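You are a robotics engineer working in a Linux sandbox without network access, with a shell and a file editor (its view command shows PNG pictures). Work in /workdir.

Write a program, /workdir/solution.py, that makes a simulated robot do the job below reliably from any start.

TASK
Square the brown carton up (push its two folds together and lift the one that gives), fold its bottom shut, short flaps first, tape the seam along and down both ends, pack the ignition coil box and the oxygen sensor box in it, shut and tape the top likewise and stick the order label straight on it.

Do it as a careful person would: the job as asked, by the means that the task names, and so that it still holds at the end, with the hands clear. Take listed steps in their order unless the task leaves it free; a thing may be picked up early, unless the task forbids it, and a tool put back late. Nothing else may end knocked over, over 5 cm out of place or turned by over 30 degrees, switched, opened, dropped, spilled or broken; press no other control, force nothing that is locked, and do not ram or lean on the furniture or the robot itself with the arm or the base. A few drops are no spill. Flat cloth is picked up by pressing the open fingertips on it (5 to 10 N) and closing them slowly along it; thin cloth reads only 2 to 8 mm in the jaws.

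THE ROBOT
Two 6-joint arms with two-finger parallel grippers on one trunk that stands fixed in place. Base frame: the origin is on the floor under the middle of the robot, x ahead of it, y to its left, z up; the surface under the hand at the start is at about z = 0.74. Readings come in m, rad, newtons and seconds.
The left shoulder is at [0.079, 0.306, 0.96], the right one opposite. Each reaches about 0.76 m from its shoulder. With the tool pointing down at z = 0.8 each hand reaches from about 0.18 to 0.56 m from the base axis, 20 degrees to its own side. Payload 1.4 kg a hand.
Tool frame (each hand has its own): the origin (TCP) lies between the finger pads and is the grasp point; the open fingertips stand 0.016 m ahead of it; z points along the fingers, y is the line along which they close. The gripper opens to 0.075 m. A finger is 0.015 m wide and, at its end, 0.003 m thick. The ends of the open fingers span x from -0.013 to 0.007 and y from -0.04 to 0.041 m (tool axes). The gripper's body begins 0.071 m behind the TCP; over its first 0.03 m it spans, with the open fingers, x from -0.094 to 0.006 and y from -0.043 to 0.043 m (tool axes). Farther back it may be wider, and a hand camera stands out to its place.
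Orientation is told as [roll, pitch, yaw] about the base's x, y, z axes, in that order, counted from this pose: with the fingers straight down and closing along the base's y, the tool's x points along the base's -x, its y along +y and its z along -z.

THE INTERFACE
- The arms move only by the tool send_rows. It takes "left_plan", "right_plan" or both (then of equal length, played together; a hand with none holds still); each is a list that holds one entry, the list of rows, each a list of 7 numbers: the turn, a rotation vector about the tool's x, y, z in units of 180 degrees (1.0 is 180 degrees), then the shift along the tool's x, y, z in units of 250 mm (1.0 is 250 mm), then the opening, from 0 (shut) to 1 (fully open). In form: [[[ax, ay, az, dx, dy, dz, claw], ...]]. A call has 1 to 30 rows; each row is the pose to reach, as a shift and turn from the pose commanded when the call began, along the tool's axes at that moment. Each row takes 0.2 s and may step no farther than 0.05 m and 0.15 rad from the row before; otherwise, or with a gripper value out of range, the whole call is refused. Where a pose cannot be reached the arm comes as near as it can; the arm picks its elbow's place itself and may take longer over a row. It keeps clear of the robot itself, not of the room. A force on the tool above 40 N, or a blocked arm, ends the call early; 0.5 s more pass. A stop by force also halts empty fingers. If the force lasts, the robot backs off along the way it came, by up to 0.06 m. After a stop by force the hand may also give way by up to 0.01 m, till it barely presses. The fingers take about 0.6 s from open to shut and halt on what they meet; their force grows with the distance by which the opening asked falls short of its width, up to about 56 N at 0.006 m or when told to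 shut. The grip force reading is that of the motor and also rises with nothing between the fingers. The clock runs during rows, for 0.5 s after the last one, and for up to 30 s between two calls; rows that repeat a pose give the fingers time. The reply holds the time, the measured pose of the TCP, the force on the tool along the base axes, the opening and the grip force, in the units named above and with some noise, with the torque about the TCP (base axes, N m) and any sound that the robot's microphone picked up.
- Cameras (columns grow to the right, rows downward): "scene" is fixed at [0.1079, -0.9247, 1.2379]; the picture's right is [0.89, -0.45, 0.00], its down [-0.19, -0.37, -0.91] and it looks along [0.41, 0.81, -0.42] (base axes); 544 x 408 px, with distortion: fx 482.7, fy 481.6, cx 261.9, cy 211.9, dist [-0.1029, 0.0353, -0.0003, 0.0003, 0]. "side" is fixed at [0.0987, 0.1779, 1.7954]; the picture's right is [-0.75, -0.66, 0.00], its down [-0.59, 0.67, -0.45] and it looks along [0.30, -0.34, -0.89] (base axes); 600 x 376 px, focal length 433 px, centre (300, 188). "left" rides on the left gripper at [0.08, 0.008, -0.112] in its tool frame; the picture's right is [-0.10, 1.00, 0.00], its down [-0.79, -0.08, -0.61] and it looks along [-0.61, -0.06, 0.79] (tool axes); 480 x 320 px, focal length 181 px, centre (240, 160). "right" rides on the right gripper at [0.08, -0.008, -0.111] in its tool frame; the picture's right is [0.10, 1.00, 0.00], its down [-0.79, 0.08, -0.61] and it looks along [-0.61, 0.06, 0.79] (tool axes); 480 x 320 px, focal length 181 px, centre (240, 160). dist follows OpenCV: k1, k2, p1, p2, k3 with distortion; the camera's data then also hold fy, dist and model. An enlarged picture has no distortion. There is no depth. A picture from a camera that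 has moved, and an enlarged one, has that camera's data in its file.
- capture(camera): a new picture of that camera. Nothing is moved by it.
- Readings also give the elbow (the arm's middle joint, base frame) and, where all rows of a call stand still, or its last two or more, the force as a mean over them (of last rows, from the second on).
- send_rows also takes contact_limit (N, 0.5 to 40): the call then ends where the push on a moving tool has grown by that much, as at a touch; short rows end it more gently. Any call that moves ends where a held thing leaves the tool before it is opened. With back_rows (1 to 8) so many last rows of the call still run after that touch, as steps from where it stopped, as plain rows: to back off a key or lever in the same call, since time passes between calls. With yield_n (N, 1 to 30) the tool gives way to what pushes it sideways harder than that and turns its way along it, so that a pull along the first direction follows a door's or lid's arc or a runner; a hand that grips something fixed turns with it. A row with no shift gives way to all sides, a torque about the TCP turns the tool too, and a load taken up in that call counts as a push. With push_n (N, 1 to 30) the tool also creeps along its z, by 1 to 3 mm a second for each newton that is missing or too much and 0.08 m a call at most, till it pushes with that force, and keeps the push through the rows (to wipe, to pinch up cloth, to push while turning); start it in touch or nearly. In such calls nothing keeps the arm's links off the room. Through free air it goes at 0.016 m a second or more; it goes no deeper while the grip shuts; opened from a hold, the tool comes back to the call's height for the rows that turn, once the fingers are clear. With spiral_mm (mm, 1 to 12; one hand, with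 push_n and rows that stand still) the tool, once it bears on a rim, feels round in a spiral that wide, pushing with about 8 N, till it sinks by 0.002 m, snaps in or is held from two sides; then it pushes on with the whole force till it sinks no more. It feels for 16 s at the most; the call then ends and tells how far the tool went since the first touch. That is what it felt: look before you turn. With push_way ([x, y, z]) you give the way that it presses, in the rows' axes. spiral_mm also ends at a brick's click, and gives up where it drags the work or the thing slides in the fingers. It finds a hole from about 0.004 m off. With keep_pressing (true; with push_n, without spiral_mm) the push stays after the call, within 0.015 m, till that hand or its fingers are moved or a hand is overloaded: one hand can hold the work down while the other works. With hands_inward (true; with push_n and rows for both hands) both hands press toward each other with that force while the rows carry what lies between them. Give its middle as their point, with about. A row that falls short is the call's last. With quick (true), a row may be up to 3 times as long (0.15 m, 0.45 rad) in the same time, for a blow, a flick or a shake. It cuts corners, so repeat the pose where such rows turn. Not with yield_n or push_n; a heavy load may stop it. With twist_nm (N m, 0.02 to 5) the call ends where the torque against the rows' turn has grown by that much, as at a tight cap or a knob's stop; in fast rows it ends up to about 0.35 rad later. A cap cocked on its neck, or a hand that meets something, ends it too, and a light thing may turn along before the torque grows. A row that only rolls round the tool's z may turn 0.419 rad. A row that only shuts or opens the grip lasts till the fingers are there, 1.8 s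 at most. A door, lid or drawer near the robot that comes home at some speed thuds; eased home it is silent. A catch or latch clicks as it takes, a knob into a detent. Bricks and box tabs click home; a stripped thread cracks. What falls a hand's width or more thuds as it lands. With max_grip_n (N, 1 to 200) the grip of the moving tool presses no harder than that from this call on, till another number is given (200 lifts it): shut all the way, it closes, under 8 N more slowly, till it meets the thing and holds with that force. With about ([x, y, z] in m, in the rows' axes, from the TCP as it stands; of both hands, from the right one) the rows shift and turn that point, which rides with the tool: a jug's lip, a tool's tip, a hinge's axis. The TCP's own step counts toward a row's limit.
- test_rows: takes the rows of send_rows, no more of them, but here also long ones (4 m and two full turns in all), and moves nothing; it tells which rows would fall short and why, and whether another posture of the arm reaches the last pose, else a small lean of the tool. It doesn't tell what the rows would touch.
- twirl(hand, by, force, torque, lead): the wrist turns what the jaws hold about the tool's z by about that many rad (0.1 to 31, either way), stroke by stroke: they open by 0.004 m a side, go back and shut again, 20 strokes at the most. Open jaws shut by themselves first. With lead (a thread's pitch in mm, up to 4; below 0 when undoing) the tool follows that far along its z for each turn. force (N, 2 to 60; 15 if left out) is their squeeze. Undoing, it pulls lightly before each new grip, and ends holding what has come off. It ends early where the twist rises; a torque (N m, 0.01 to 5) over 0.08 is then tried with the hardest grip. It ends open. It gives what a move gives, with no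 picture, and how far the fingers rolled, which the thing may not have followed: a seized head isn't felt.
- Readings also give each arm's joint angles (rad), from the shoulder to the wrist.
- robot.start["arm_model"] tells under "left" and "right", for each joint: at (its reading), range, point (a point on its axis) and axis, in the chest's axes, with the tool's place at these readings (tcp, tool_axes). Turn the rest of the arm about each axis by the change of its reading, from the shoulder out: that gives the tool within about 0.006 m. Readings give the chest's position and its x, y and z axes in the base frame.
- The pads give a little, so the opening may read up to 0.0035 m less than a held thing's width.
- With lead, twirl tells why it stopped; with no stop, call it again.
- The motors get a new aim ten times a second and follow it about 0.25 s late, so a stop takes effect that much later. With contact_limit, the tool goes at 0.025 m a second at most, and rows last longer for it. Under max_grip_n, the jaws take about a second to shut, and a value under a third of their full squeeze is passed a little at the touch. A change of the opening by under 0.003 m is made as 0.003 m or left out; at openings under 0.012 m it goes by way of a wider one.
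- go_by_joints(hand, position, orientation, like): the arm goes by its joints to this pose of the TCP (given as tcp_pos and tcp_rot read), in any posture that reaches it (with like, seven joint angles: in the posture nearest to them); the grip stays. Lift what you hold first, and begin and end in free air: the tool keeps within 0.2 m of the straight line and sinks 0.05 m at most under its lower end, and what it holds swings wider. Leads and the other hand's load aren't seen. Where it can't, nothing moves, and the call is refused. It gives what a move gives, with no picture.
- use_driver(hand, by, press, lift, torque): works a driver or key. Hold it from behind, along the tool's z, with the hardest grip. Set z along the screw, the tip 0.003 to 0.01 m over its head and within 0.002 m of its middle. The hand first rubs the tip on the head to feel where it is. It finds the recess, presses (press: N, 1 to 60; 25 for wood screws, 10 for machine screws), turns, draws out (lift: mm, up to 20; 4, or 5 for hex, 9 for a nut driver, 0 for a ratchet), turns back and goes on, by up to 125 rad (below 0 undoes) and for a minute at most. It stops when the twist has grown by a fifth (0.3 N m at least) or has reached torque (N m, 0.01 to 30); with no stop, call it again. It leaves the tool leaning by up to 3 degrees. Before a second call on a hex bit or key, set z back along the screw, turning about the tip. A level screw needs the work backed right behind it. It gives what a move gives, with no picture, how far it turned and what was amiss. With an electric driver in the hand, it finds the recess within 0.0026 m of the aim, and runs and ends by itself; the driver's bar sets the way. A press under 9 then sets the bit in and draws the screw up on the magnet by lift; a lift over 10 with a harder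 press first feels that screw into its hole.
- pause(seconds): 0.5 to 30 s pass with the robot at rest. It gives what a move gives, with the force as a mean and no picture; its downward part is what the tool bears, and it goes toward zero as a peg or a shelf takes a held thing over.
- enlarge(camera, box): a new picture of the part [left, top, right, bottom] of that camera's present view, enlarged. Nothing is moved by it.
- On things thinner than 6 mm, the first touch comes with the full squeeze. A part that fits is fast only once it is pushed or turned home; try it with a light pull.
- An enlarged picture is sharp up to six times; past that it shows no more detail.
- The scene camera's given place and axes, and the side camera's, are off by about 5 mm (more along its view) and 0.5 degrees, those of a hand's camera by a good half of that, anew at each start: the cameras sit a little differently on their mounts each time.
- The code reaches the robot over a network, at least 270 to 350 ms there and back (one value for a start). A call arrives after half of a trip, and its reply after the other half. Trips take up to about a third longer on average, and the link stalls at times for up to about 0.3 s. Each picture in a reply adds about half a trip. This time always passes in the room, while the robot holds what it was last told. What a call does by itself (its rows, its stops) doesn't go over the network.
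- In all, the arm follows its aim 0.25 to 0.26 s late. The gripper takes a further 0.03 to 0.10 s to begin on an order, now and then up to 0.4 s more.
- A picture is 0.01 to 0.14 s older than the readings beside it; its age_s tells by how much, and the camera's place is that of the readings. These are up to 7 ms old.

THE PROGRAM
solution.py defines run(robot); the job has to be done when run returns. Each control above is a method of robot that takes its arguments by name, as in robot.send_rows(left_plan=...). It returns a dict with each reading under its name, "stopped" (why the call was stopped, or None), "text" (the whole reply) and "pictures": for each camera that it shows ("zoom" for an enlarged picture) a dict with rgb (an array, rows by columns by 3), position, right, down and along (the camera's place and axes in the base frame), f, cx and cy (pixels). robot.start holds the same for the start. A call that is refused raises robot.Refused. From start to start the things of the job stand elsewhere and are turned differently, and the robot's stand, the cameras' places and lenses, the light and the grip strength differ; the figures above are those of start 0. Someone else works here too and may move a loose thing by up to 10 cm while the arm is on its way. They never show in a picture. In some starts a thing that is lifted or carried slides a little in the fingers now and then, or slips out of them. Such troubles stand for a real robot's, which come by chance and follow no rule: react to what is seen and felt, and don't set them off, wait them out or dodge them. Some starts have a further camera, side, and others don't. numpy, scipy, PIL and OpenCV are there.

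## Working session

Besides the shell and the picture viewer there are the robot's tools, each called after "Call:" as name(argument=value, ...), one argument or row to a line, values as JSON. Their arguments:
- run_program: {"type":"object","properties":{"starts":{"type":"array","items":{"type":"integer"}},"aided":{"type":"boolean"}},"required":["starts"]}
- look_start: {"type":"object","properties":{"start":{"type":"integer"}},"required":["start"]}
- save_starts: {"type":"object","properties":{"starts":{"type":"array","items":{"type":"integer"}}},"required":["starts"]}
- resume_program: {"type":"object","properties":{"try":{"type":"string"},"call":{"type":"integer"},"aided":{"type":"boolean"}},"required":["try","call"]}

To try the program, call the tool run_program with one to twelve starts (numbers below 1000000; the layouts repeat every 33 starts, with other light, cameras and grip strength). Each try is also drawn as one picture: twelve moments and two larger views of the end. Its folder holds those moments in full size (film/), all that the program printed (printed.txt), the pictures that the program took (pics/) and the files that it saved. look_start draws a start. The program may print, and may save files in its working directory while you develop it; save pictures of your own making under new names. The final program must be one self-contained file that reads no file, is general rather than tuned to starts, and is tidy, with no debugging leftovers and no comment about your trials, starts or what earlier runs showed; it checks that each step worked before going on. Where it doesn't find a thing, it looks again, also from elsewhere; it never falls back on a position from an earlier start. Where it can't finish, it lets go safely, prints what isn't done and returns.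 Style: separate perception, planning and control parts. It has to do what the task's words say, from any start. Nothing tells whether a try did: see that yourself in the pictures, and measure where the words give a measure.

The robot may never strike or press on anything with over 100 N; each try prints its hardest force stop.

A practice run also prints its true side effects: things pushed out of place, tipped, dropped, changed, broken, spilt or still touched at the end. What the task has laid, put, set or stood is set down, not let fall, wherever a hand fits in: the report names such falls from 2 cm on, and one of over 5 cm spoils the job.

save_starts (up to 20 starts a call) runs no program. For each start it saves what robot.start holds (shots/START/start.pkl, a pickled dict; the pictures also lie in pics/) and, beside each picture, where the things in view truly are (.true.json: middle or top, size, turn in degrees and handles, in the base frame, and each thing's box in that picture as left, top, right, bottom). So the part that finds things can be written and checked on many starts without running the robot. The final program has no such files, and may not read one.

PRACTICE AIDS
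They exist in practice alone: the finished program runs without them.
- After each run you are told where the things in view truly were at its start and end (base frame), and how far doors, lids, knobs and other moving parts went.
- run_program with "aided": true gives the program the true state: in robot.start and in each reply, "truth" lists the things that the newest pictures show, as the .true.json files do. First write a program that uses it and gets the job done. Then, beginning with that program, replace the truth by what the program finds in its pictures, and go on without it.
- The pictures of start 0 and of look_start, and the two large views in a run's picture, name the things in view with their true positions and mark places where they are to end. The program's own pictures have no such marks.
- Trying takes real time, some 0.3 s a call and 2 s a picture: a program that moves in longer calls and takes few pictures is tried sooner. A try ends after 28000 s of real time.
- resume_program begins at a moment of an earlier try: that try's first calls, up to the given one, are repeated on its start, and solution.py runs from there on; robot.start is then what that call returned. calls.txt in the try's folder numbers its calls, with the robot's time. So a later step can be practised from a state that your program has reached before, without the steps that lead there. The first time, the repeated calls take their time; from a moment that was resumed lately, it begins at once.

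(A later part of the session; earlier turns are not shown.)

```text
truly, at the end (base frame, m): brown carton middle [0.463, -0.05, 0.792], turned -40.0 degrees; order label middle [0.382, -0.136, 0.845], turned -130.0 degrees; brown carton back top flap middle [0.39, -0.14, 0.843], turned to 90.3 degrees (shut 90.0, open 0.0); brown carton back wall middle [0.365, -0.169, 0.792], turned to 90.6 degrees (shut 90.0, open 0.0); brown carton right top flap middle [0.467, -0.154, 0.839], turned to 89.9 degrees (shut 90.0, open 0.0); brown carton left top flap middle [0.362, -0.065, 0.839], turned to 89.9 degrees (shut 90.0, open 0.0); brown carton front top flap middle [0.438, -0.079, 0.843], turned to 90.2 degrees (shut 90.0, open 0.0); brown carton right wall middle [0.496, -0.178, 0.792], turned to 89.4 degrees (shut 90.0, open 0.0); brown carton left wall middle [0.332, -0.041, 0.792], turned to 89.4 degrees (shut 90.0, open 0.0); label feeder middle [0.513, 0.229, 0.777], turned -80.0 degrees; red tape gun middle [0.437, -0.578, 0.769], turned 7.0 degrees; leaflet middle [0.7, -0.227, 0.873], turned -78.0 degrees
truly, parts that move: brown carton left bottom flap turns from 90 (shut) to 0 (open) degrees: 0 at the start, 0 to 135.3 on the way, 89.7 at the end; brown carton front bottom flap turns from 90 (shut) to 0 (open) degrees: 0 at the start, -0.4 to 90.3 on the way, 90 at the end; brown carton left wall turns from 90 (shut) to 0 (open) degrees: 2 at the start, 2 to 135 on the way, 89.4 at the end; brown carton back bottom flap turns from 90 (shut) to 0 (open) degrees: 0 at the start, -10.4 to 90.3 on the way, 90 at the end; brown carton back wall turns from 90 (shut) to 0 (open) degrees: 178 at the start, 45 to 178 on the way, 90.6 at the end; brown carton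 left top flap turns from 90 (shut) to 0 (open) degrees: 0 at the start, 0 to 126.5 on the way, 89.9 at the end; brown carton front top flap turns from 90 (shut) to 0 (open) degrees: 0 at the start, -10.3 to 90.3 on the way, 90.2 at the end; brown carton back top flap turns from 90 (shut) to 0 (open) degrees: 0 at the start, 0 to 90.3 on the way, 90.3 at the end

start 112: the program ran to its end; ended at 904 s after 394 calls; force stops 0; side effects: none; picture: runs/070_start112/film.png
truly, at the start (base frame, m): brown carton middle [0.407, -0.147, 0.742], turned -106.0 degrees; ignition coil box middle [0.535, 0.071, 0.762], turned -91.0 degrees; brown carton inside top [0.364, -0.134, 0.818], turned -106.0 degrees; oxygen sensor box middle [0.316, 0.153, 0.76], turned 83.0 degrees; order label middle [0.425, 0.237, 0.815], turned -83.0 degrees; label feeder middle [0.458, 0.241, 0.777], turned -83.0 degrees; brown carton front bottom flap middle [0.322, -0.122, 0.742], turned to 0.0 degrees (shut 90.0, open 0.0); brown carton left bottom flap middle [0.334, -0.094, 0.748], turned to 0.0 degrees (shut 90.0, open 0.0); brown carton left wall middle [0.416, -0.118, 0.748], turned to 2.0 degrees (shut 90.0, open 0.0); brown carton back wall middle [0.365, -0.291, 0.751], turned to 178.0 degrees (shut 90.0, open 0.0); brown carton back bottom flap middle [0.28, -0.266, 0.751], turned to 0.0 degrees (shut 90.0, open 0.0); brown carton left top flap middle [0.497, -0.142, 0.748], turned to 0.0 degrees (shut 90.0, open 0.0); brown carton front top flap middle [0.492, -0.172, 0.742], turned to 0.0 degrees (shut 90.0, open 0.0); brown carton back top flap middle [0.45, -0.316, 0.751], turned to 0.0 degrees (shut 90.0, open 0.0); red tape gun middle [0.473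, -0.476, 0.769], turned -15.0 degrees; leaflet middle [0.723, -0.099, 0.873], turned -89.0 degrees
truly, at the end (base frame, m): brown carton middle [0.349, -0.127, 0.866], turned -87.0 degrees; ignition coil box middle [0.58, 0.292, 0.762], turned -61.0 degrees; brown carton inside top [0.426, -0.123, 0.911], turned -87.0 degrees; oxygen sensor box middle [0.316, 0.153, 0.76], turned 83.0 degrees; order label middle [0.425, 0.237, 0.815], turned -83.0 degrees; brown carton left bottom flap middle [0.423, -0.056, 0.913], turned to 89.9 degrees (shut 90.0, open 0.0); brown carton front bottom flap middle [0.388, -0.125, 0.917], turned to 90.2 degrees (shut 90.0, open 0.0); brown carton left wall middle [0.422, -0.018, 0.866], turned to 89.3 degrees (shut 90.0, open 0.0); brown carton back bottom flap middle [0.465, -0.123, 0.917], turned to 90.2 degrees (shut 90.0, open 0.0); brown carton right bottom flap middle [0.43, -0.193, 0.913], turned to 89.9 degrees (shut 90.0, open 0.0); brown carton back wall middle [0.503, -0.122, 0.866], turned to 90.7 degrees (shut 90.0, open 0.0); brown carton right wall middle [0.431, -0.231, 0.866], turned to 89.3 degrees (shut 90.0, open 0.0); brown carton left top flap middle [0.422, -0.018, 0.782], turned to 1.4 degrees (shut 90.0, open 0.0); brown carton front top flap middle [0.349, -0.127, 0.778], turned to -0.7 degrees (shut 90.0, open 0.0); brown carton back top flap middle [0.502, -0.122, 0.778], turned to 0.9 degrees (shut 90.0, open 0.0); brown carton right top flap middle [0.431, -0.23, 0.782], turned to 1.4 degrees (shut 90.0, open 0.0)
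truly, parts that move: brown carton front bottom flap turns from 90 (shut) to 0 (open) degrees: 0 at the start, -0.9 to 90.3 on the way, 90.2 at the end; brown carton left bottom flap turns from 90 (shut) to 0 (open) degrees: 0 at the start, 0 to 135 on the way, 89.9 at the end; brown carton left wall turns from 90 (shut) to 0 (open) degrees: 2 at the start, 2 to 135 on the way, 89.3 at the end; brown carton back wall turns from 90 (shut) to 0 (open) degrees: 178 at the start, 45 to 178 on the way, 90.7 at the end; brown carton back bottom flap turns from 90 (shut) to 0 (open) degrees: 0 at the start, -11.7 to 90.3 on the way, 90.2 at the end; brown carton left top flap turns from 90 (shut) to 0 (open) degrees: 0 at the start, 0 to 7.4 on the way, 1.4 at the end; brown carton front top flap turns from 90 (shut) to 0 (open) degrees: 0 at the start, -0.8 to 1.6 on the way, -0.7 at the end; brown carton back top flap turns from 90 (shut) to 0 (open) degrees: 0 at the start, 0 to 2 on the way, 0.9 at the end

start 113: the program ran to its end; ended at 1206 s after 458 calls; force stops 1, the hardest at 40 N; side effects: none; picture: runs/070_start113/film.png
truly, at the start (base frame, m): ignition coil box middle [0.435, 0.171, 0.762], turned 11.0 degrees; brown carton inside top [0.46, -0.084, 0.818], turned -90.0 degrees; oxygen sensor box middle [0.605, 0.104, 0.76], turned -152.0 degrees; order label middle [0.606, 0.229, 0.815], turned -90.0 degrees; brown carton front bottom flap middle [0.416, -0.084, 0.742], turned to 0.0 degrees (shut 90.0, open 0.0); brown carton left bottom flap middle [0.42, -0.054, 0.748], turned to 0.0 degrees (shut 90.0, open 0.0); brown carton back bottom flap middle [0.415, -0.234, 0.751], turned to 0.0 degrees (shut 90.0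, open 0.0); brown carton right bottom flap middle [0.419, -0.264, 0.744], turned to -0.0 degrees (shut 90.0, open 0.0); brown carton left wall middle [0.505, -0.055, 0.748], turned to 2.0 degrees (shut 90.0, open 0.0); brown carton back wall middle [0.504, -0.235, 0.751], turned to 178.0 degrees (shut 90.0, open 0.0); brown carton right wall middle [0.504, -0.265, 0.744], turned to 2.0 degrees (shut 90.0, open 0.0); brown carton left top flap middle [0.59, -0.055, 0.748], turned to 0.0 degrees (shut 90.0, open 0.0); brown carton front top flap middle [0.594, -0.085, 0.742], turned to 0.0 degrees (shut 90.0, open 0.0); brown carton back top flap middle [0.593, -0.235, 0.751], turned to 0.0 degrees (shut 90.0, open 0.0); brown carton right top flap middle [0.589, -0.265, 0.744], turned to -0.0 degrees (shut 90.0, open 0.0); label feeder middle [0.639, 0.229, 0.777], turned -90.0 degrees
truly, at the end (base frame, m): brown carton middle [0.464, -0.059, 0.792], turned -40.0 degrees; order label middle [0.386, -0.147, 0.845], turned -130.0 degrees; brown carton back top flap middle [0.391, -0.148, 0.843], turned to 90.3 degrees (shut 90.0, open 0.0); brown carton back wall middle [0.366, -0.177, 0.792], turned to 90.7 degrees (shut 90.0, open 0.0); brown carton right top flap middle [0.467, -0.163, 0.839], turned to 90.0 degrees (shut 90.0, open 0.0); brown carton left top flap middle [0.363, -0.074, 0.839], turned to 90.0 degrees (shut 90.0, open 0.0); brown carton front top flap middle [0.44, -0.088, 0.843], turned to 90.2 degrees (shut 90.0, open 0.0); brown carton right wall middle [0.497, -0.188, 0.792], turned to 89.3 degrees (shut 90.0, open 0.0); brown carton left wall middle [0.334, -0.049, 0.792], turned to 89.3 degrees (shut 90.0, open 0.0); brown carton back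 bottom flap middle [0.391, -0.148, 0.742], turned to 90.0 degrees (shut 90.0, open 0.0); red tape gun middle [0.522, -0.511, 0.769], turned 5.0 degrees; label feeder middle [0.639, 0.229, 0.777], turned -90.0 degrees
truly, parts that move: brown carton front bottom flap turns from 90 (shut) to 0 (open) degrees: 0 at the start, -0.1 to 90.3 on the way, 90 at the end; brown carton left bottom flap turns from 90 (shut) to 0 (open) degrees: 0 at the start, 0 to 135.4 on the way, 89.7 at the end; brown carton back bottom flap turns from 90 (shut) to 0 (open) degrees: 0 at the start, -10.9 to 90.3 on the way, 90 at the end; brown carton right bottom flap turns from 90 (shut) to 0 (open) degrees: -0 at the start, -0 to 135.9 on the way, 89.7 at the end; brown carton left wall turns from 90 (shut) to 0 (open) degrees: 2 at the start, 2 to 135 on the way, 89.3 at the end; brown carton back wall turns from 90 (shut) to 0 (open) degrees: 178 at the start, 45 to 178 on the way, 90.7 at the end; brown carton right wall turns from 90 (shut) to 0 (open) degrees: 2 at the start, 2 to 135 on the way, 89.3 at the end; brown carton left top flap turns from 90 (shut) to 0 (open) degrees: 0 at the start, 0 to 127 on the way, 90 at the end

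start 120: the program ran to its end; ended at 1250 s after 464 calls; force stops 0; side effects: none; picture: runs/070_start120/film.png
truly, at the start (base frame, m): brown carton middle [0.37, -0.215, 0.742], turned -84.0 degrees; ignition coil box middle [0.278, 0.033, 0.762], turned -103.0 degrees; brown carton inside top [0.325, -0.22, 0.818], turned -84.0 degrees; oxygen sensor box middle [0.442, 0.027, 0.76], turned 38.0 degrees; order label middle [0.579, 0.111, 0.815], turned -135.0 degrees; brown carton back wall middle [0.385, -0.364, 0.751], turned to 178.0 degrees (shut 90.0, open 0.0); brown carton left wall middle [0.366, -0.185, 0.748], turned to 2.0 degrees (shut 90.0, open 0.0); brown carton front bottom flap middle [0.281, -0.224, 0.742], turned to 0.0 degrees (shut 90.0, open 0.0); brown carton back bottom flap middle [0.297, -0.373, 0.751], turned to 0.0 degrees (shut 90.0, open 0.0); brown carton left bottom flap middle [0.282, -0.194, 0.748], turned to 0.0 degrees (shut 90.0, open 0.0); brown carton front top flap middle [0.458, -0.206, 0.742], turned to 0.0 degrees (shut 90.0, open 0.0); brown carton left top flap middle [0.451, -0.176, 0.748], turned to 0.0 degrees (shut 90.0, open 0.0); brown carton back top flap middle [0.473, -0.355, 0.751], turned to 0.0 degrees (shut 90.0, open 0.0); red tape gun middle [0.401, -0.558, 0.769], turned -11.0 degrees; leaflet middle [0.702, -0.367, 0.873], turned -94.0 degrees
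truly, at the end (base frame, m): brown carton middle [0.465, -0.05, 0.792], turned -40.0 degrees; order label middle [0.391, -0.144, 0.845], turned -129.0 degrees; brown carton back top flap middle [0.392, -0.14, 0.843], turned to 90.2 degrees (shut 90.0, open 0.0); brown carton back wall middle [0.368, -0.169, 0.792], turned to 90.8 degrees (shut 90.0, open 0.0); brown carton right top flap middle [0.469, -0.154, 0.839], turned to 89.9 degrees (shut 90.0, open 0.0); brown carton left top flap middle [0.364, -0.065, 0.839], turned to 89.9 degrees (shut 90.0, open 0.0); brown carton front top flap middle [0.44, -0.079, 0.843], turned to 90.2 degrees (shut 90.0, open 0.0); brown carton left wall middle [0.334, -0.041, 0.792], turned to 89.2 degrees (shut 90.0, open 0.0); brown carton right wall middle [0.498, -0.178, 0.792], turned to 89.2 degrees (shut 90.0, open 0.0); red tape gun middle [0.402, -0.559, 0.769], turned -11.0 degrees; label feeder middle [0.602, 0.087, 0.777], turned -135.0 degrees; leaflet middle [0.706, -0.366, 0.873], turned -93.0 degrees
truly, parts that move: brown carton back wall turns from 90 (shut) to 0 (open) degrees: 178 at the start, 45 to 178 on the way, 90.8 at the end; brown carton left wall turns from 90 (shut) to 0 (open) degrees: 2 at the start, 2 to 135 on the way, 89.2 at the end; brown carton front bottom flap turns from 90 (shut) to 0 (open) degrees: 0 at the start, 0 to 90.3 on the way, 90 at the end; brown carton back bottom flap turns from 90 (shut) to 0 (open) degrees: 0 at the start, -11.3 to 90.3 on the way, 90 at the end; brown carton left bottom flap turns from 90 (shut) to 0 (open) degrees: 0 at the start, 0 to 132.1 on the way, 89.7 at the end; brown carton front top flap turns from 90 (shut) to 0 (open) degrees: 0 at the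 start, -11.9 to 90.3 on the way, 90.2 at the end; brown carton left top flap turns from 90 (shut) to 0 (open) degrees: 0 at the start, 0 to 127 on the way, 89.9 at the end; brown carton back top flap turns from 90 (shut) to 0 (open) degrees: 0 at the start, -0.7 to 90.3 on the way, 90.2 at the end

start 123: the program ran to its end; ended at 1566 s after 670 calls; force stops 0; side effects: none; picture: runs/070_start123/film.png
truly, at the start (base frame, m): brown carton middle [0.464, -0.145, 0.742], turned -12.0 degrees; ignition coil box middle [0.38, 0.105, 0.762], turned -92.0 degrees; brown carton inside top [0.454, -0.188, 0.818], turned -12.0 degrees; oxygen sensor box middle [0.519, 0.092, 0.76], turned -91.0 degrees; order label middle [0.589, 0.087, 0.815], turned -92.0 degrees; brown carton left bottom flap middle [0.416, -0.221, 0.748], turned to 0.0 degrees (shut 90.0, open 0.0); brown carton front bottom flap middle [0.445, -0.231, 0.742], turned to 0.0 degrees (shut 90.0, open 0.0); brown carton left wall middle [0.434, -0.138, 0.748], turned to 2.0 degrees (shut 90.0, open 0.0); brown carton left top flap middle [0.452, -0.055, 0.748], turned to 0.0 degrees (shut 90.0, open 0.0); brown carton front top flap middle [0.482, -0.058, 0.742], turned to 0.0 degrees (shut 90.0, open 0.0); brown carton back bottom flap middle [0.591, -0.263, 0.751], turned to 0.0 degrees (shut 90.0, open 0.0); brown carton back wall middle [0.61, -0.176, 0.751], turned to 178.0 degrees (shut 90.0, open 0.0); brown carton back top flap middle [0.629, -0.089, 0.751], turned to 0.0 degrees (shut 90.0, open 0.0); brown carton right top flap middle [0.658, -0.1, 0.744], turned to -0.0 degrees (shut 90.0, open 0.0); scrap tray middle [0.699, 0.652, 0.755], turned -94.0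 degrees
truly, at the end (base frame, m): brown carton middle [0.464, -0.055, 0.792], turned -39.0 degrees; oxygen sensor box middle [0.424, -0.143, 0.767], turned 140.0 degrees; order label middle [0.589, 0.087, 0.815], turned -92.0 degrees; brown carton back top flap middle [0.385, -0.154, 0.87], turned to 44.4 degrees (shut 90.0, open 0.0); brown carton back wall middle [0.368, -0.175, 0.792], turned to 90.7 degrees (shut 90.0, open 0.0); brown carton right top flap middle [0.469, -0.158, 0.841], turned to 87.0 degrees (shut 90.0, open 0.0); brown carton left top flap middle [0.363, -0.072, 0.841], turned to 87.0 degrees (shut 90.0, open 0.0); brown carton front top flap middle [0.447, -0.076, 0.87], turned to 45.1 degrees (shut 90.0, open 0.0); scrap tray middle [0.699, 0.652, 0.755], turned -94.0 degrees; brown carton right wall middle [0.499, -0.182, 0.792], turned to 89.3 degrees (shut 90.0, open 0.0); brown carton left wall middle [0.333, -0.048, 0.792], turned to 89.3 degrees (shut 90.0, open 0.0); brown carton front bottom flap middle [0.44, -0.084, 0.742], turned to 90.0 degrees (shut 90.0, open 0.0); red tape gun middle [0.459, -0.621, 0.769], turned 35.0 degrees
truly, parts that move: brown carton left bottom flap turns from 90 (shut) to 0 (open) degrees: 0 at the start, 0 to 136 on the way, 89.7 at the end; brown carton front bottom flap turns from 90 (shut) to 0 (open) degrees: 0 at the start, 0 to 90.3 on the way, 90 at the end; brown carton left wall turns from 90 (shut) to 0 (open) degrees: 2 at the start, 2 to 135 on the way, 89.3 at the end; brown carton left top flap turns from 90 (shut) to 0 (open) degrees: 0 at the start, 0 to 127.1 on the way, 87 at the end; brown carton front top flap turns from 90 (shut) to 0 (open) degrees: 0 at the start, -9.9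 to 78.1 on the way, 45.1 at the end; brown carton back bottom flap turns from 90 (shut) to 0 (open) degrees: 0 at the start, -10.7 to 90.3 on the way, 90 at the end; brown carton back wall turns from 90 (shut) to 0 (open) degrees: 178 at the start, 45 to 178 on the way, 90.7 at the end; brown carton back top flap turns from 90 (shut) to 0 (open) degrees: 0 at the start, -2.4 to 77.9 on the way, 44.4 at the end

start 125: the program ran to its end; ended at 1195 s after 442 calls; force stops 0; side effects: none; picture: runs/070_start125/film.png
truly, at the start (base frame, m): brown carton middle [0.472, -0.144, 0.742], turned -99.0 degrees; ignition coil box middle [0.429, 0.086, 0.762], turned 173.0 degrees; brown carton inside top [0.428, -0.137, 0.818], turned -99.0 degrees; oxygen sensor box middle [0.441, 0.211, 0.76], turned 152.0 degrees; order label middle [0.659, 0.147, 0.815], turned -85.0 degrees; brown carton front bottom flap middle [0.385, -0.13, 0.742], turned to 0.0 degrees (shut 90.0, open 0.0); brown carton back bottom flap middle [0.36, -0.277, 0.751], turned to 0.0 degrees (shut 90.0, open 0.0); brown carton left bottom flap middle [0.394, -0.101, 0.748], turned to 0.0 degrees (shut 90.0, open 0.0); brown carton back wall middle [0.448, -0.292, 0.751], turned to 178.0 degrees (shut 90.0, open 0.0); brown carton left wall middle [0.477, -0.114, 0.748], turned to 2.0 degrees (shut 90.0, open 0.0); brown carton front top flap middle [0.56, -0.159, 0.742], turned to 0.0 degrees (shut 90.0, open 0.0); brown carton left top flap middle [0.561, -0.128, 0.748], turned to 0.0 degrees (shut 90.0, open 0.0); brown carton back top flap middle [0.536, -0.307, 0.751], turned to 0.0 degrees (shut 90.0, open 0.0); red tape gun middle [0.522, -0.522, 0.769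], turned 10.0 degrees
truly, at the end (base frame, m): brown carton middle [0.459, -0.054, 0.792], turned -40.0 degrees; order label middle [0.386, -0.145, 0.845], turned -128.0 degrees; brown carton back top flap middle [0.387, -0.145, 0.843], turned to 90.3 degrees (shut 90.0, open 0.0); brown carton back wall middle [0.363, -0.174, 0.792], turned to 90.8 degrees (shut 90.0, open 0.0); brown carton right top flap middle [0.464, -0.158, 0.839], turned to 90.0 degrees (shut 90.0, open 0.0); brown carton left top flap middle [0.358, -0.07, 0.839], turned to 90.0 degrees (shut 90.0, open 0.0); brown carton front top flap middle [0.435, -0.084, 0.843], turned to 90.2 degrees (shut 90.0, open 0.0); brown carton right wall middle [0.493, -0.182, 0.792], turned to 89.2 degrees (shut 90.0, open 0.0); brown carton left wall middle [0.329, -0.046, 0.792], turned to 89.2 degrees (shut 90.0, open 0.0); red tape gun middle [0.52, -0.52, 0.769], turned 10.0 degrees
truly, parts that move: brown carton front bottom flap turns from 90 (shut) to 0 (open) degrees: 0 at the start, -0.9 to 90.3 on the way, 90 at the end; brown carton back bottom flap turns from 90 (shut) to 0 (open) degrees: 0 at the start, -11.1 to 90.3 on the way, 90 at the end; brown carton left bottom flap turns from 90 (shut) to 0 (open) degrees: 0 at the start, 0 to 131.5 on the way, 89.7 at the end; brown carton back wall turns from 90 (shut) to 0 (open) degrees: 178 at the start, 45 to 178 on the way, 90.8 at the end; brown carton left wall turns from 90 (shut) to 0 (open) degrees: 2 at the start, 2 to 135 on the way, 89.2 at the end; brown carton front top flap turns from 90 (shut) to 0 (open) degrees: 0 at the start, -11.8 to 90.3 on the way, 90.2 at the end; brown carton left top flap turns from 90 (shut) to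 0 (open) degrees: 0 at the start, 0 to 124.3 on the way, 90 at the end; brown carton back top flap turns from 90 (shut) to 0 (open) degrees: 0 at the start, -0.7 to 90.3 on the way, 90.3 at the end
```

```bash
cd /workdir; for s in 99 100 101 104 105 106 109 112 113 120 123 125; do echo "== $s $(grep STEP runs/070_start$s/log.txt | tail -1)"; grep -E "PRINT|GAVE|FAILED" runs/070_start$s/log.txt | cut -c1-200; done
```

```text
== 99 STEP 19 tape the top t=1123 call=449 real=2660
PRINT Trying to make room: stopped in row 5 (left hand): the held thing left the tool; the commanded pose is now the measured one [('make_room', 1915), ('carry', 1828), ('put', 1811), ('travel', 1668)
PRINT Trying to pack the first box: something holds the right hand back [('pack', 2166), ('take', 1801), ('seize', 1793), ('go', 1664)]
PRINT Trying to pack the second box: stopped in row 18 (left hand): the held thing left the tool; the commanded pose is now the measured one [('pack', 2164), ('carry', 1828), ('put', 1811), ('travel',
PRINT Trying to tape the top: something holds the right hand back [('tape', 2095), ('go', 1664)]
PRINT Trying to tape the top: something holds the right hand back [('tape', 2085), ('take', 1801), ('seize', 1793), ('go', 1664)]
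PRINT Trying to tape the top: an arm fell short of its aim [('tape', 2099), ('go', 1662), ('move', 1610), ('play', 2326)]
PRINT Trying to tape the top: an arm fell short of its aim [('tape', 2083), ('lead_carton', 2050), ('take_flap', 2033), ('line_up', 1700)]
FAILED RuntimeError('real time limit') [('attempt', 1761), ('tape', 2083), ('lead_carton', 2049), ('watch', 1682), ('travel', 1626), ('play', 2326), ('play', 1595), ('send', 1567), ('call', 2245)]
== 100 STEP 23 end t=1301 call=509 real=3233
PRINT Trying to make room: something holds the left hand back [('make_room', 1915), ('carry', 1827), ('take', 1801), ('seize', 1793)]
PRINT Trying to pack the first box: stopped in row 11 (left hand): the held thing left the tool; the commanded pose is now the measured one [('pack', 2164), ('carry', 1828), ('put', 1811), ('travel', 
== 101 STEP 23 end t=1309 call=522 real=3262
PRINT Trying to tape the top: stopped in row 10 (right hand): the held thing left the tool; the commanded pose is now the measured one [('tape', 2086), ('travel', 1668), ('travel', 1626), ('play', 232
PRINT Trying to lay the label on: something holds the left hand back [('lay_label', 2200), ('take_label', 2189), ('go', 1664)]
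== 104 STEP 23 end t=1361 call=557 real=3293
PRINT Trying to make room: something holds the left hand back [('make_room', 1915), ('carry', 1827), ('take', 1801), ('seize', 1793)]
PRINT Trying to tape the bottom: stopped in row 6 (right hand): the held thing left the tool; the commanded pose is now the measured one [('tape', 2086), ('travel', 1668), ('travel', 1626), ('play', 2
PRINT Trying to lay the label on: something holds the left hand back [('lay_label', 2200), ('take_label', 2189), ('go', 1664)]
== 105 STEP 23 end t=1126 call=419 real=2876
== 106 STEP 23 end t=1180 call=451 real=3043
== 109 STEP 23 end t=1180 call=459 real=2991
PRINT Trying to make room: something holds the left hand back [('make_room', 1915), ('carry', 1827), ('take', 1801), ('seize', 1793)]
== 112 STEP 12 stand it upright t=553 call=210 real=1421
PRINT Trying to stand it upright: the carton is not to be seen [('stand_up', 1984), ('slide_tube', 1967), ('confirm', 1694), ('see', 1688)]
PRINT Trying to stand it upright: the carton is not to be seen [('stand_up', 1984), ('slide_tube', 1967), ('confirm', 1694), ('see', 1688)]
PRINT Trying to stand it upright: the carton is not to be seen [('stand_up', 1984), ('slide_tube', 1967), ('confirm', 1694), ('see', 1688)]
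PRINT Trying to stand it upright: the carton is not to be seen [('stand_up', 1984), ('slide_tube', 1970), ('see', 1688)]
PRINT Trying to stand it upright: the flap is not in the jaws [('stand_up', 1990), ('grip_board', 2001)]
PRINT Trying to stand it upright: the carton is not to be seen [('stand_up', 1984), ('slide_tube', 1970), ('see', 1688)]
PRINT Trying to stand it upright: the flap is not in the jaws [('stand_up', 1990), ('grip_board', 2001)]
GAVE UP
== 113 STEP 23 end t=1206 call=458 real=3011
PRINT Trying to square the carton up: stopped in row 21 (left hand): the force on the tool passed its limit at 40 N (the readings are from after the stop); the commanded pose is now the measured one [
== 120 STEP 23 end t=1250 call=464 real=3096
PRINT Trying to tape the bottom: stopped in row 6 (right hand): the held thing left the tool; the commanded pose is now the measured one [('tape', 2086), ('travel', 1668), ('travel', 1626), ('play', 2
== 123 STEP 19 tape the top t=1072 call=443 real=2586
PRINT Trying to lay the gun ready: stopped in row 5 (right hand): the held thing left the tool; the commanded pose is now the measured one [('park_gun', 1875), ('carry', 1828), ('put', 1811), ('travel
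PRINT Trying to tape the top: stopped in row 13 (right hand): the held thing left the tool; the commanded pose is now the measured one [('tape', 2086), ('travel', 1668), ('travel', 1626), ('play', 232
PRINT Trying to tape the top: stopped in row 6 (right hand): the held thing left the tool; the commanded pose is now the measured one [('tape', 2079), ('right_gun', 1890), ('carry', 1828), ('put', 181
PRINT Trying to tape the top: something holds the right hand back [('tape', 2079), ('right_gun', 1890), ('carry', 1830), ('draw_near', 1849)]
PRINT Trying to tape the top: stopped in row 5 (right hand): the held thing left the tool; the commanded pose is now the measured one [('tape', 2079), ('right_gun', 1890), ('carry', 1828), ('put', 181
FAILED RuntimeError('real time limit') [('attempt', 1761), ('tape', 2084), ('travel', 1668), ('travel', 1626), ('play', 2326), ('play', 1595), ('send', 1567), ('call', 2245)]
== 125 STEP 23 end t=1195 call=442 real=3023
```

```bash
cd /workdir; cat tools/st.sh; C=1 tools/st.sh 070_start112 11 60 230; C=1 tools/st.sh 070_start112 12 14 230
```

```text
#!/bin/bash
# st.sh RUN_startS step [maxlines] [width]: the log of one step
awk -v s="^STEP $2 " '$0~s{p=1;print;next} /^STEP/{p=0} p' /workdir/runs/$1/log.txt | grep -v "look_round\|watch:" | sed 's/; the commanded pose is now the measured one//; s/^ *//; s/ | .*x\([0-9]*\)$/ |x\1/' | ( [ -z "$C" ] && sed 's/ C\[.*//' || cat ) | cut -c1-${4:-170} | head -${3:-40}
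STEP 11 lay the carton down t=509 call=191 real=1329
. 516 c192 turn_carton:2124 |l [338 23 975] e[-1 -0 -1] F[1 -1 1] w0.0 C[379 -170 866] -38 t90 lw=89 fb=90 rb=90 bb=90 lb=90
. 519 c193 turn_carton:2124 |r [497 -237 972] e[-0 0 -4] F[-2 -0 -2] w0.0 C[379 -170 866] -38 t90 lw=89 fb=90 rb=90 bb=90 lb=90
m30 ok carton [420 -108] [52.5 90.0 90.0 90.0 90.0 90.0] E[-7 1 -1] 1 t90 lw=89 fb=90 rb=90 bb=90 lb=90 |x11
. 531 c198 turn_carton:2127 |l [432 70 944] e[1 -2 -2] F[0 -1 -0] w0.0 |r [406 -286 946] e[-2 2 -0] F[-2 -0 -1] w0.0 C[347 -125 866] -78 t90 lw=89 fb=90 rb=90 bb=90 lb=90
. 533 c199 lay_down:2140 |l [339 35 900] e[2 -0 0] F[2 0 0] w0.0 C[347 -125 866] -78 t90 lw=89 fb=90 rb=90 bb=90 lb=90
. 537 c200 lay_down:2140 |r [412 -272 901] e[-2 1 1] F[-1 0 0] w0.0 C[347 -125 866] -78 t90 lw=89 fb=90 rb=90 bb=90 lb=90
m31 ok carton [413 -110] [11.5 90.0 90.0 90.0 90.0 90.0] E[-10 1 -1] -0 t90 lw=89 fb=90 rb=90 bb=90 lb=90 |x4
. 541 c204 lay_down:2143 |l [340 8 859] e[-2 0 -1] F[-2 0 2] w0.0 |r [389 -245 857] e[-5 -0 -3] F[1 -2 -0] w0.0 C[347 -125 866] -78 t90 lw=89 fb=90 rb=90 bb=90 lb=90
. 547 c205 lay_down:2145 |l [409 -1 921] e[-2 -2 5] F[-3 8 -0] w0.0 |r [453 -212 916] e[-1 1 0] F[2 -7 -0] w0.0 C[418 -115 940] -77 t130 lw=89
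. 551 c206 lay_down:2146 |l [401 7 862] e[-0 -1 0] F[1 -1 -0] w0.0 |r [426 -257 861] e[-3 2 -1] F[-2 2 1] w0.0 C[385 -129 866] -87 t90 lw=89
. 553 c207 lay_down:2147 |l [395 52 940] e[-2 -1 -0] F[-0 -1 -1] w0.0 |r [433 -300 941] e[-1 3 1] F[-2 2 0] w0.0 C[385 -129 866] -87 t90 lw=89
m32 ok carton [484 -198] [1.5 90.0 0.0 -0.0 0.0 0.0] E[20 2 -9] -2 t90 lw=89 |x18
STEP 12 stand it upright t=553 call=210 real=1421
. 558 c211 slide_tube:1966 |l [464 16 870] e[-4 -1 3] F[-2 1 -1] w0.0 C[385 -129 866] -87 t90 lw=89
. 561 c212 slide_tube:1966 |r [473 -264 878] e[-2 0 0] F[-3 1 -0] w0.0 C[385 -129 866] -87 t90 lw=89
m33 NO carton [484 -198] [1.5 90.0 0.0 -0.0 0.0 0.0] E[20 2 -9] -2 t90 lw=89 |x18
m34 NO carton [501 -209] [0.0 90.0 0.0 -0.0 0.0 0.0] E[39 -9 -9] -3 t90 lw=89 |x1
PRINT Trying to stand it upright: the carton is not to be seen [('stand_up', 1984), ('slide_tube', 1967), ('confirm', 1694), ('see', 1688)]
. 566 c216 let_go:1741 |l [464 17 871] e[0 1 1] F[-0 0 0] w0.0 C[385 -129 866] -87 t90 lw=89
. 568 c217 let_go:1742 |l [464 16 871] e[0 0 1] F[2 0 0] w20.1 C[385 -129 866] -87 t90 lw=89
. 570 c218 let_go:1743 |l [461 51 931] e[1 3 -5] F[0 0 0] w20.1 C[385 -129 866] -87 t90 lw=89
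. 571 c219 let_go:1741 |r [473 -266 878] e[-0 -2 0] F[-2 1 -0] w0.0 C[385 -129 866] -87 t90 lw=89
. 573 c220 let_go:1742 |r [474 -265 878] e[0 -1 0] F[0 0 0] w20.1 C[385 -129 866] -87 t90 lw=89
. 576 c221 let_go:1743 |r [473 -309 929] e[1 0 -4] F[2 -2 1] w20.1 C[385 -129 866] -87 t90 lw=89
m35 ok carton [501 -197] [3.2 88.5 0.0 0.0 0.0 -0.0] E[35 1 -9] 0 t90 lw=89 |x7
m36 ok coil [568 293] [-60.7] E[-12 1] 0 t0 |x1
```

```bash
cd /workdir && C=1 tools/st.sh 070_start99 19 90 250
```

```text
STEP 19 tape the top t=1123 call=449 real=2660
. 1129 c450 take_flap:2033 |l [418 -70 888] e[1 -1 0] F[-1 2 1] w30.4 C[503 -202 792] -77 t90 lw=89 ft=46 rt=87 bt=44 lt=88
m80 ok carton [419 -221] [13.2 91.1 43.7 86.4 46.3 87.3] E[-9 -1 0] 0 t90 lw=89 ft=46 rt=87 bt=44 lt=88 |x1
. 1133 c454 take_flap:2034 |l [428 -134 888] e[-1 -0 1] F[-1 1 0] w30.4 C[503 -202 792] -77 t90 lw=89 ft=46 rt=87 bt=44 lt=88
. 1134 c455 grip_board:1999 |l [429 -134 887] e[-1 -0 -0] F[-0 1 1] w2.6 C[503 -202 792] -77 t90 lw=89 ft=46 rt=87 bt=44 lt=88
. 1138 c456 leave_flap:2039 |l [369 -36 888] e[0 -6 1] F[1 -2 1] w2.6 C[473 -52 793] -40 t90 lw=89 ft=47 rt=87 bt=44 lt=88
. 1140 c457 leave_flap:2040 |l [370 -31 887] e[1 -1 -0] F[1 -0 -2] w21.5 C[473 -52 792] -40 t90 lw=89 ft=46 rt=87 bt=44 lt=88
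. 1142 c458 leave_flap:2041 |l [326 5 887] e[1 1 -4] F[2 0 -3] w21.5 C[473 -52 792] -40 t90 lw=89 ft=46 rt=87 bt=44 lt=88
m81 ok carton [415 -112] [49.7 90.9 42.9 88.0 45.3 86.2] E[-10 -1 0] -0 t90 lw=89 ft=46 rt=87 bt=44 lt=88 |x1
. 1155 c463 tape:2084 |l [368 -74 938] e[-2 -0 -5] F[2 -2 -0] w74.9 C[473 -52 792] -40 t90 lw=89 ft=46 rt=87 bt=44 lt=88
. 1162 c464 seize:1790 |r [374 -694 860] e[5 -7 16] F[-1 2 0] w74.9 C[473 -52 792] -40 t90 lw=89 ft=46 rt=87 bt=44 lt=88
m82 ok gun [398 -645] [34.0 -0.0 0.0] E[-9 0] -0 t0 |x2
. 1165 c468 seize:1793 |r [369 -695 761] e[0 -6 7] F[0 -0 0] w74.9 C[473 -52 792] -40 t90 lw=89 ft=46 rt=87 bt=44 lt=88
. 1167 c469 seize:1794 |r [368 -693 760] e[-1 -5 6] F[1 -2 1] w21.8 C[473 -52 792] -40 t90 lw=89 ft=46 rt=87 bt=44 lt=88
. 1169 c470 take:1803 |r [368 -690 786] e[-1 -1 2] F[-2 3 -5] w21.8 C[473 -52 792] -40 t90 lw=89 ft=46 rt=87 bt=44 lt=88
. 1177 c471 tape:2086 |r [577 -232 1011] e[-2 -1 -0] F[0 -0 -3] w21.8 R[3 -161 -14] C[473 -52 792] -40 t90 lw=89 ft=46 rt=87 bt=44 lt=88
m83 ok carton [415 -113] [49.8 91.0 45.6 88.8 46.1 86.5] E[-10 -2 0] -0 t90 lw=89 ft=46 rt=87 bt=44 lt=88 ; HELD slip [0 0 -0] [0.0 2.8 0.0] roller [7 -164 -21] R[3 -161 -14] |x3
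. 1185 c476 tape:2089 |l [365 -74 847] e[-4 1 -0] F[-0 1 20] w31.0 lw=89 ft=90 rt=90 bt=90 lt=90
TEXT send_rows ['heard: rip']
. 1189 c477 tape:2091 |r [547 -207 975] e[0 -1 -7] F[7 -4 -4] w21.8 R[-4 -118 -50] lw=89 ft=90 rt=90 bt=90 lt=90
FEEL [-1 -1 -7]
TEXT send_rows ['heard: snap, rip']
TEXT send_rows ['heard: rip']
. 1198 c479 tape:2093 |r [520 -180 1043] e[4 -1 -4] F[0 0 4] w21.8 R[1 -101 15] lw=89 ft=90 rt=90 bt=90 lt=90
FEEL [4 -7 -5]
. 1202 c480 tape:2095 |r [483 -172 1022] e[40 -53 -21] F[9 -7 -3] w22.1 R[-34 -119 -4] lw=89 ft=90 rt=90 bt=90 lt=90
PRINT Trying to tape the top: something holds the right hand back [('tape', 2095), ('go', 1664)]
TEXT send_rows ['heard: snap']
. 1205 c481 let_go:1741 |l [362 -74 852] e[-1 -1 5] F[0 -1 0] w30.4 lw=89 ft=90 rt=90 bt=90 lt=90
. 1207 c482 let_go:1742 |l [362 -74 851] e[-1 -1 5] F[-1 0 -0] w50.5 lw=89 ft=90 rt=90 bt=90 lt=90
. 1210 c483 let_go:1743 |l [342 -53 916] e[3 -1 4] F[0 0 -0] w50.5 lw=89 ft=90 rt=90 bt=90 lt=90
. 1212 c484 let_go:1737 |r [442 -137 1025] e[5 -2 -13] F[-2 0 -6] w21.8 lw=89 ft=90 rt=90 bt=90 lt=90
. 1220 c485 put:1811 |r [372 -695 791] e[3 -7 7] F[-1 3 -4] w21.8 lw=89 ft=90 rt=90 bt=90 lt=90
. 1222 c486 put:1812 |r [370 -694 759] e[1 -6 6] F[0 -1 4] w21.8 lw=89 ft=90 rt=90 bt=90 lt=90
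. 1224 c487 release:1806 |r [367 -688 746] e[-3 -1 -7] F[-0 2 0] w74.9 lw=89 ft=90 rt=90 bt=90 lt=90
. 1226 c488 leave:1818 |r [356 -696 827] e[-2 -0 -11] F[0 0 -2] w74.9 lw=89 ft=90 rt=90 bt=90 lt=90
m84 NO carton [404 -125] [40.6 92.1 72.0 80.0 76.0 92.0] E[19 -47 0] 10 t90 lw=89 ft=90 rt=90 bt=90 lt=90 |x0
m85 ok carton [340 -39] [31.5 91.1 87.9 90.2 91.1 84.9] E[-10 -2 0] 0 t90 lw=89 ft=90 rt=90 bt=90 lt=90 |x1
m86 ok label [636 9] [15.6] E[-11 -2] -0 t0 |x2
m87 ok gun [401 -647] [33.8 -0.0 0.0] E[-9 3] 1 t0 |x0
m88 ok leaflet [696 -285] [0.7] |x3
. 1277 c503 tape:2084 |l [306 12 941] e[-3 0 -1] F[2 -3 1] w74.9 lw=89 ft=90 rt=90 bt=90 lt=90
. 1283 c504 seize:1790 |r [370 -701 855] e[-1 -11 11] F[-1 3 -1] w74.9 lw=89 ft=90 rt=90 bt=90 lt=90
m89 ok gun [402 -650] [33.6 -0.0 0.0] E[-8 0] 1 t0 |x2
. 1286 c508 seize:1793 |r [371 -704 768] e[-0 -11 14] F[-1 0 1] w74.9 lw=89 ft=90 rt=90 bt=90 lt=90
PRINT Trying to tape the top: something holds the right hand back [('tape', 2085), ('take', 1801), ('seize', 1793), ('go', 1664)]
. 1288 c509 let_go:1741 |l [305 13 940] e[-1 1 -2] F[1 -1 0] w74.9 lw=89 ft=90 rt=90 bt=90 lt=90
. 1289 c510 let_go:1742 |l [305 12 940] e[-1 0 -2] F[1 0 -0] w74.9 lw=89 ft=90 rt=90 bt=90 lt=90
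. 1292 c511 let_go:1743 |l [288 42 1003] e[-1 2 -4] F[-0 -1 -1] w74.9 lw=89 ft=90 rt=90 bt=90 lt=90
. 1293 c512 let_go:1741 |r [373 -711 779] e[2 -7 11] F[-1 1 -1] w74.9 lw=89 ft=90 rt=90 bt=90 lt=90
. 1295 c513 let_go:1742 |r [373 -711 779] e[2 -7 11] F[-0 1 -1] w74.9 lw=89 ft=90 rt=90 bt=90 lt=90
. 1298 c514 let_go:1743 |r [360 -716 853] e[3 -6 12] F[-1 2 -1] w74.9 lw=89 ft=90 rt=90 bt=90 lt=90
m90 ok carton [340 -39] [31.5 91.1 87.7 90.3 89.9 86.0] E[-10 -2 0] 1 t90 lw=89 ft=90 rt=90 bt=90 lt=90 |x1
m91 ok label [636 9] [15.6] E[-11 -2] -0 t0 |x2
m92 ok gun [401 -647] [33.9 -0.0 0.0] E[-9 3] 1 t0 |x0
m93 ok leaflet [696 -285] [0.7] |x3
. 1335 c529 tape:2084 |l [306 14 939] e[-3 2 -4] F[0 -2 1] w74.9 lw=89 ft=90 rt=90 bt=90 lt=90
. 1341 c530 seize:1790 |r [369 -698 857] e[-2 -8 13] F[-1 3 -0] w74.9 lw=89 ft=90 rt=90 bt=90 lt=90
m94 ok gun [401 -649] [33.6 -0.0 0.0] E[-9 1] 1 t0 |x2
. 1345 c534 seize:1793 |r [368 -701 761] e[-3 -9 7] F[-1 1 2] w74.9 lw=89 ft=90 rt=90 bt=90 lt=90
. 1347 c535 seize:1794 |r [368 -699 758] e[-4 -6 3] F[0 -1 2] w21.8 lw=89 ft=90 rt=90 bt=90 lt=90
. 1348 c536 take:1803 |r [369 -696 787] e[-3 -3 3] F[1 -2 -5] w21.8 lw=89 ft=90 rt=90 bt=90 lt=90
. 1355 c537 tape:2086 |r [460 -204 1004] e[2 -1 -7] F[2 -1 -5] w21.8 R[3 -163 -26] lw=89 ft=90 rt=90 bt=90 lt=90
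m95 ok carton [341 -38] [31.7 90.8 90.5 90.3 90.8 86.9] E[-9 -1 0] 1 t90 lw=89 ft=90 rt=90 bt=90 lt=90 ; HELD slip [-5 -0 -1] [0.0 2.0 -0.0] roller [4 -163 -32] R[3 -163 -26] |x13
. 1364 c542 tape:2089 |l [302 18 844] e[-7 6 -3] F[-1 -0 21] w29.7 C[414 4 792] -59 t90 lw=89 ft=90 rt=90 bt=90 lt=90
TEXT send_rows ['heard: rip']
. 1367 c543 tape:2091 |r [438 -168 990] e[-0 -0 3] F[5 -5 -3] w21.8 R[1 -119 -41] C[414 4 792] -59 t90 lw=89 ft=90 rt=90 bt=90 lt=90
FEEL [1 0 3]
TEXT send_rows ['heard: rip']
TEXT send_rows ['heard: rip']
. 1376 c545 tape:2093 |r [414 -132 1050] e[-2 -0 -3] F[-0 -1 4] w21.8 R[-1 -94 15] C[414 4 792] -59 t90 lw=89 ft=90 rt=90 bt=90 lt=90
FEEL [-1 1 -3]
TEXT send_rows ['heard: rip, rip']
. 1380 c546 tape:2095 |r [370 -56 1053] e[4 -4 2] F[-1 -3 4] w21.8 R[2 -15 15] C[414 4 792] -59 t90 lw=89 ft=90 rt=90 bt=90 lt=90
TEXT send_rows ['heard: rip']
. 1388 c548 tape:2096 |l [389 -4 846] e[1 5 1] F[1 -1 21] w0.0 C[414 4 792] -59 t90 lw=89 ft=90 rt=90 bt=90 lt=90
TEXT send_rows ['heard: rip, rip']
TEXT send_rows ['right hand out of reach, approached as far as the arm can: row 15 (row 15: the arm would meet the other arm; short by 0.009 m and 0.017 rad)', 'heard: rip, rip']
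. 1396 c551 tape:2097 |r [257 127 1023] e[9 -14 9] F[0 0 -0] w21.8 R[-2 77 12] C[414 4 792] -59 t90 lw=89 ft=90 rt=90 bt=90 lt=90
FEEL [1 -13 6]
TEXT send_rows ['right hand out of reach, approached as far as the arm can: row 1 (row 1: the arm would meet the other arm; short by 0.011 m and 0.035 rad)', 'heard: rip']
. 1399 c553 tape:2099 |r [247 140 1022] e[1 -2 -1] F[0 0 -0] w21.8 R[-4 91 13] C[414 4 792] -59 t90 lw=89 ft=90 rt=90 bt=90 lt=90
PRINT Trying to tape the top: an arm fell short of its aim [('tape', 2099), ('go', 1662), ('move', 1610), ('play', 2326)]
TEXT send_rows ['left hand out of reach, approached as far as the arm can: row 2 (row 2: the arm would meet the other arm; short by 0.004 m and 0.017 rad)']
REFUSED go_by_joints it found no way there; nothing moved
. 1400 c555 let_go:1741 |l [388 -2 841] e[-1 3 -5] F[-1 -1 16] w0.0 C[414 4 792] -59 t90 lw=89 ft=90 rt=90 bt=90 lt=90
TEXT send_rows ['left hand out of reach, approached as far as the arm can: row 1 (row 1: the arm would meet the other arm; short by 0.012 m and 0.035 rad)']
REFUSED go_by_joints it found no way there; nothing moved
. 1401 c557 let_go:1742 |l [381 -6 847] e[-7 -2 2] F[-2 -1 17] w19.1 C[414 4 792] -59 t90 lw=89 ft=90 rt=90 bt=90 lt=90
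. 1404 c558 let_go:1743 |l [384 67 834] e[-13 27 -66] F[1 -0 -1] w20.1 C[414 5 792] -58 t90 lw=89 ft=90 rt=90 bt=90 lt=90
```

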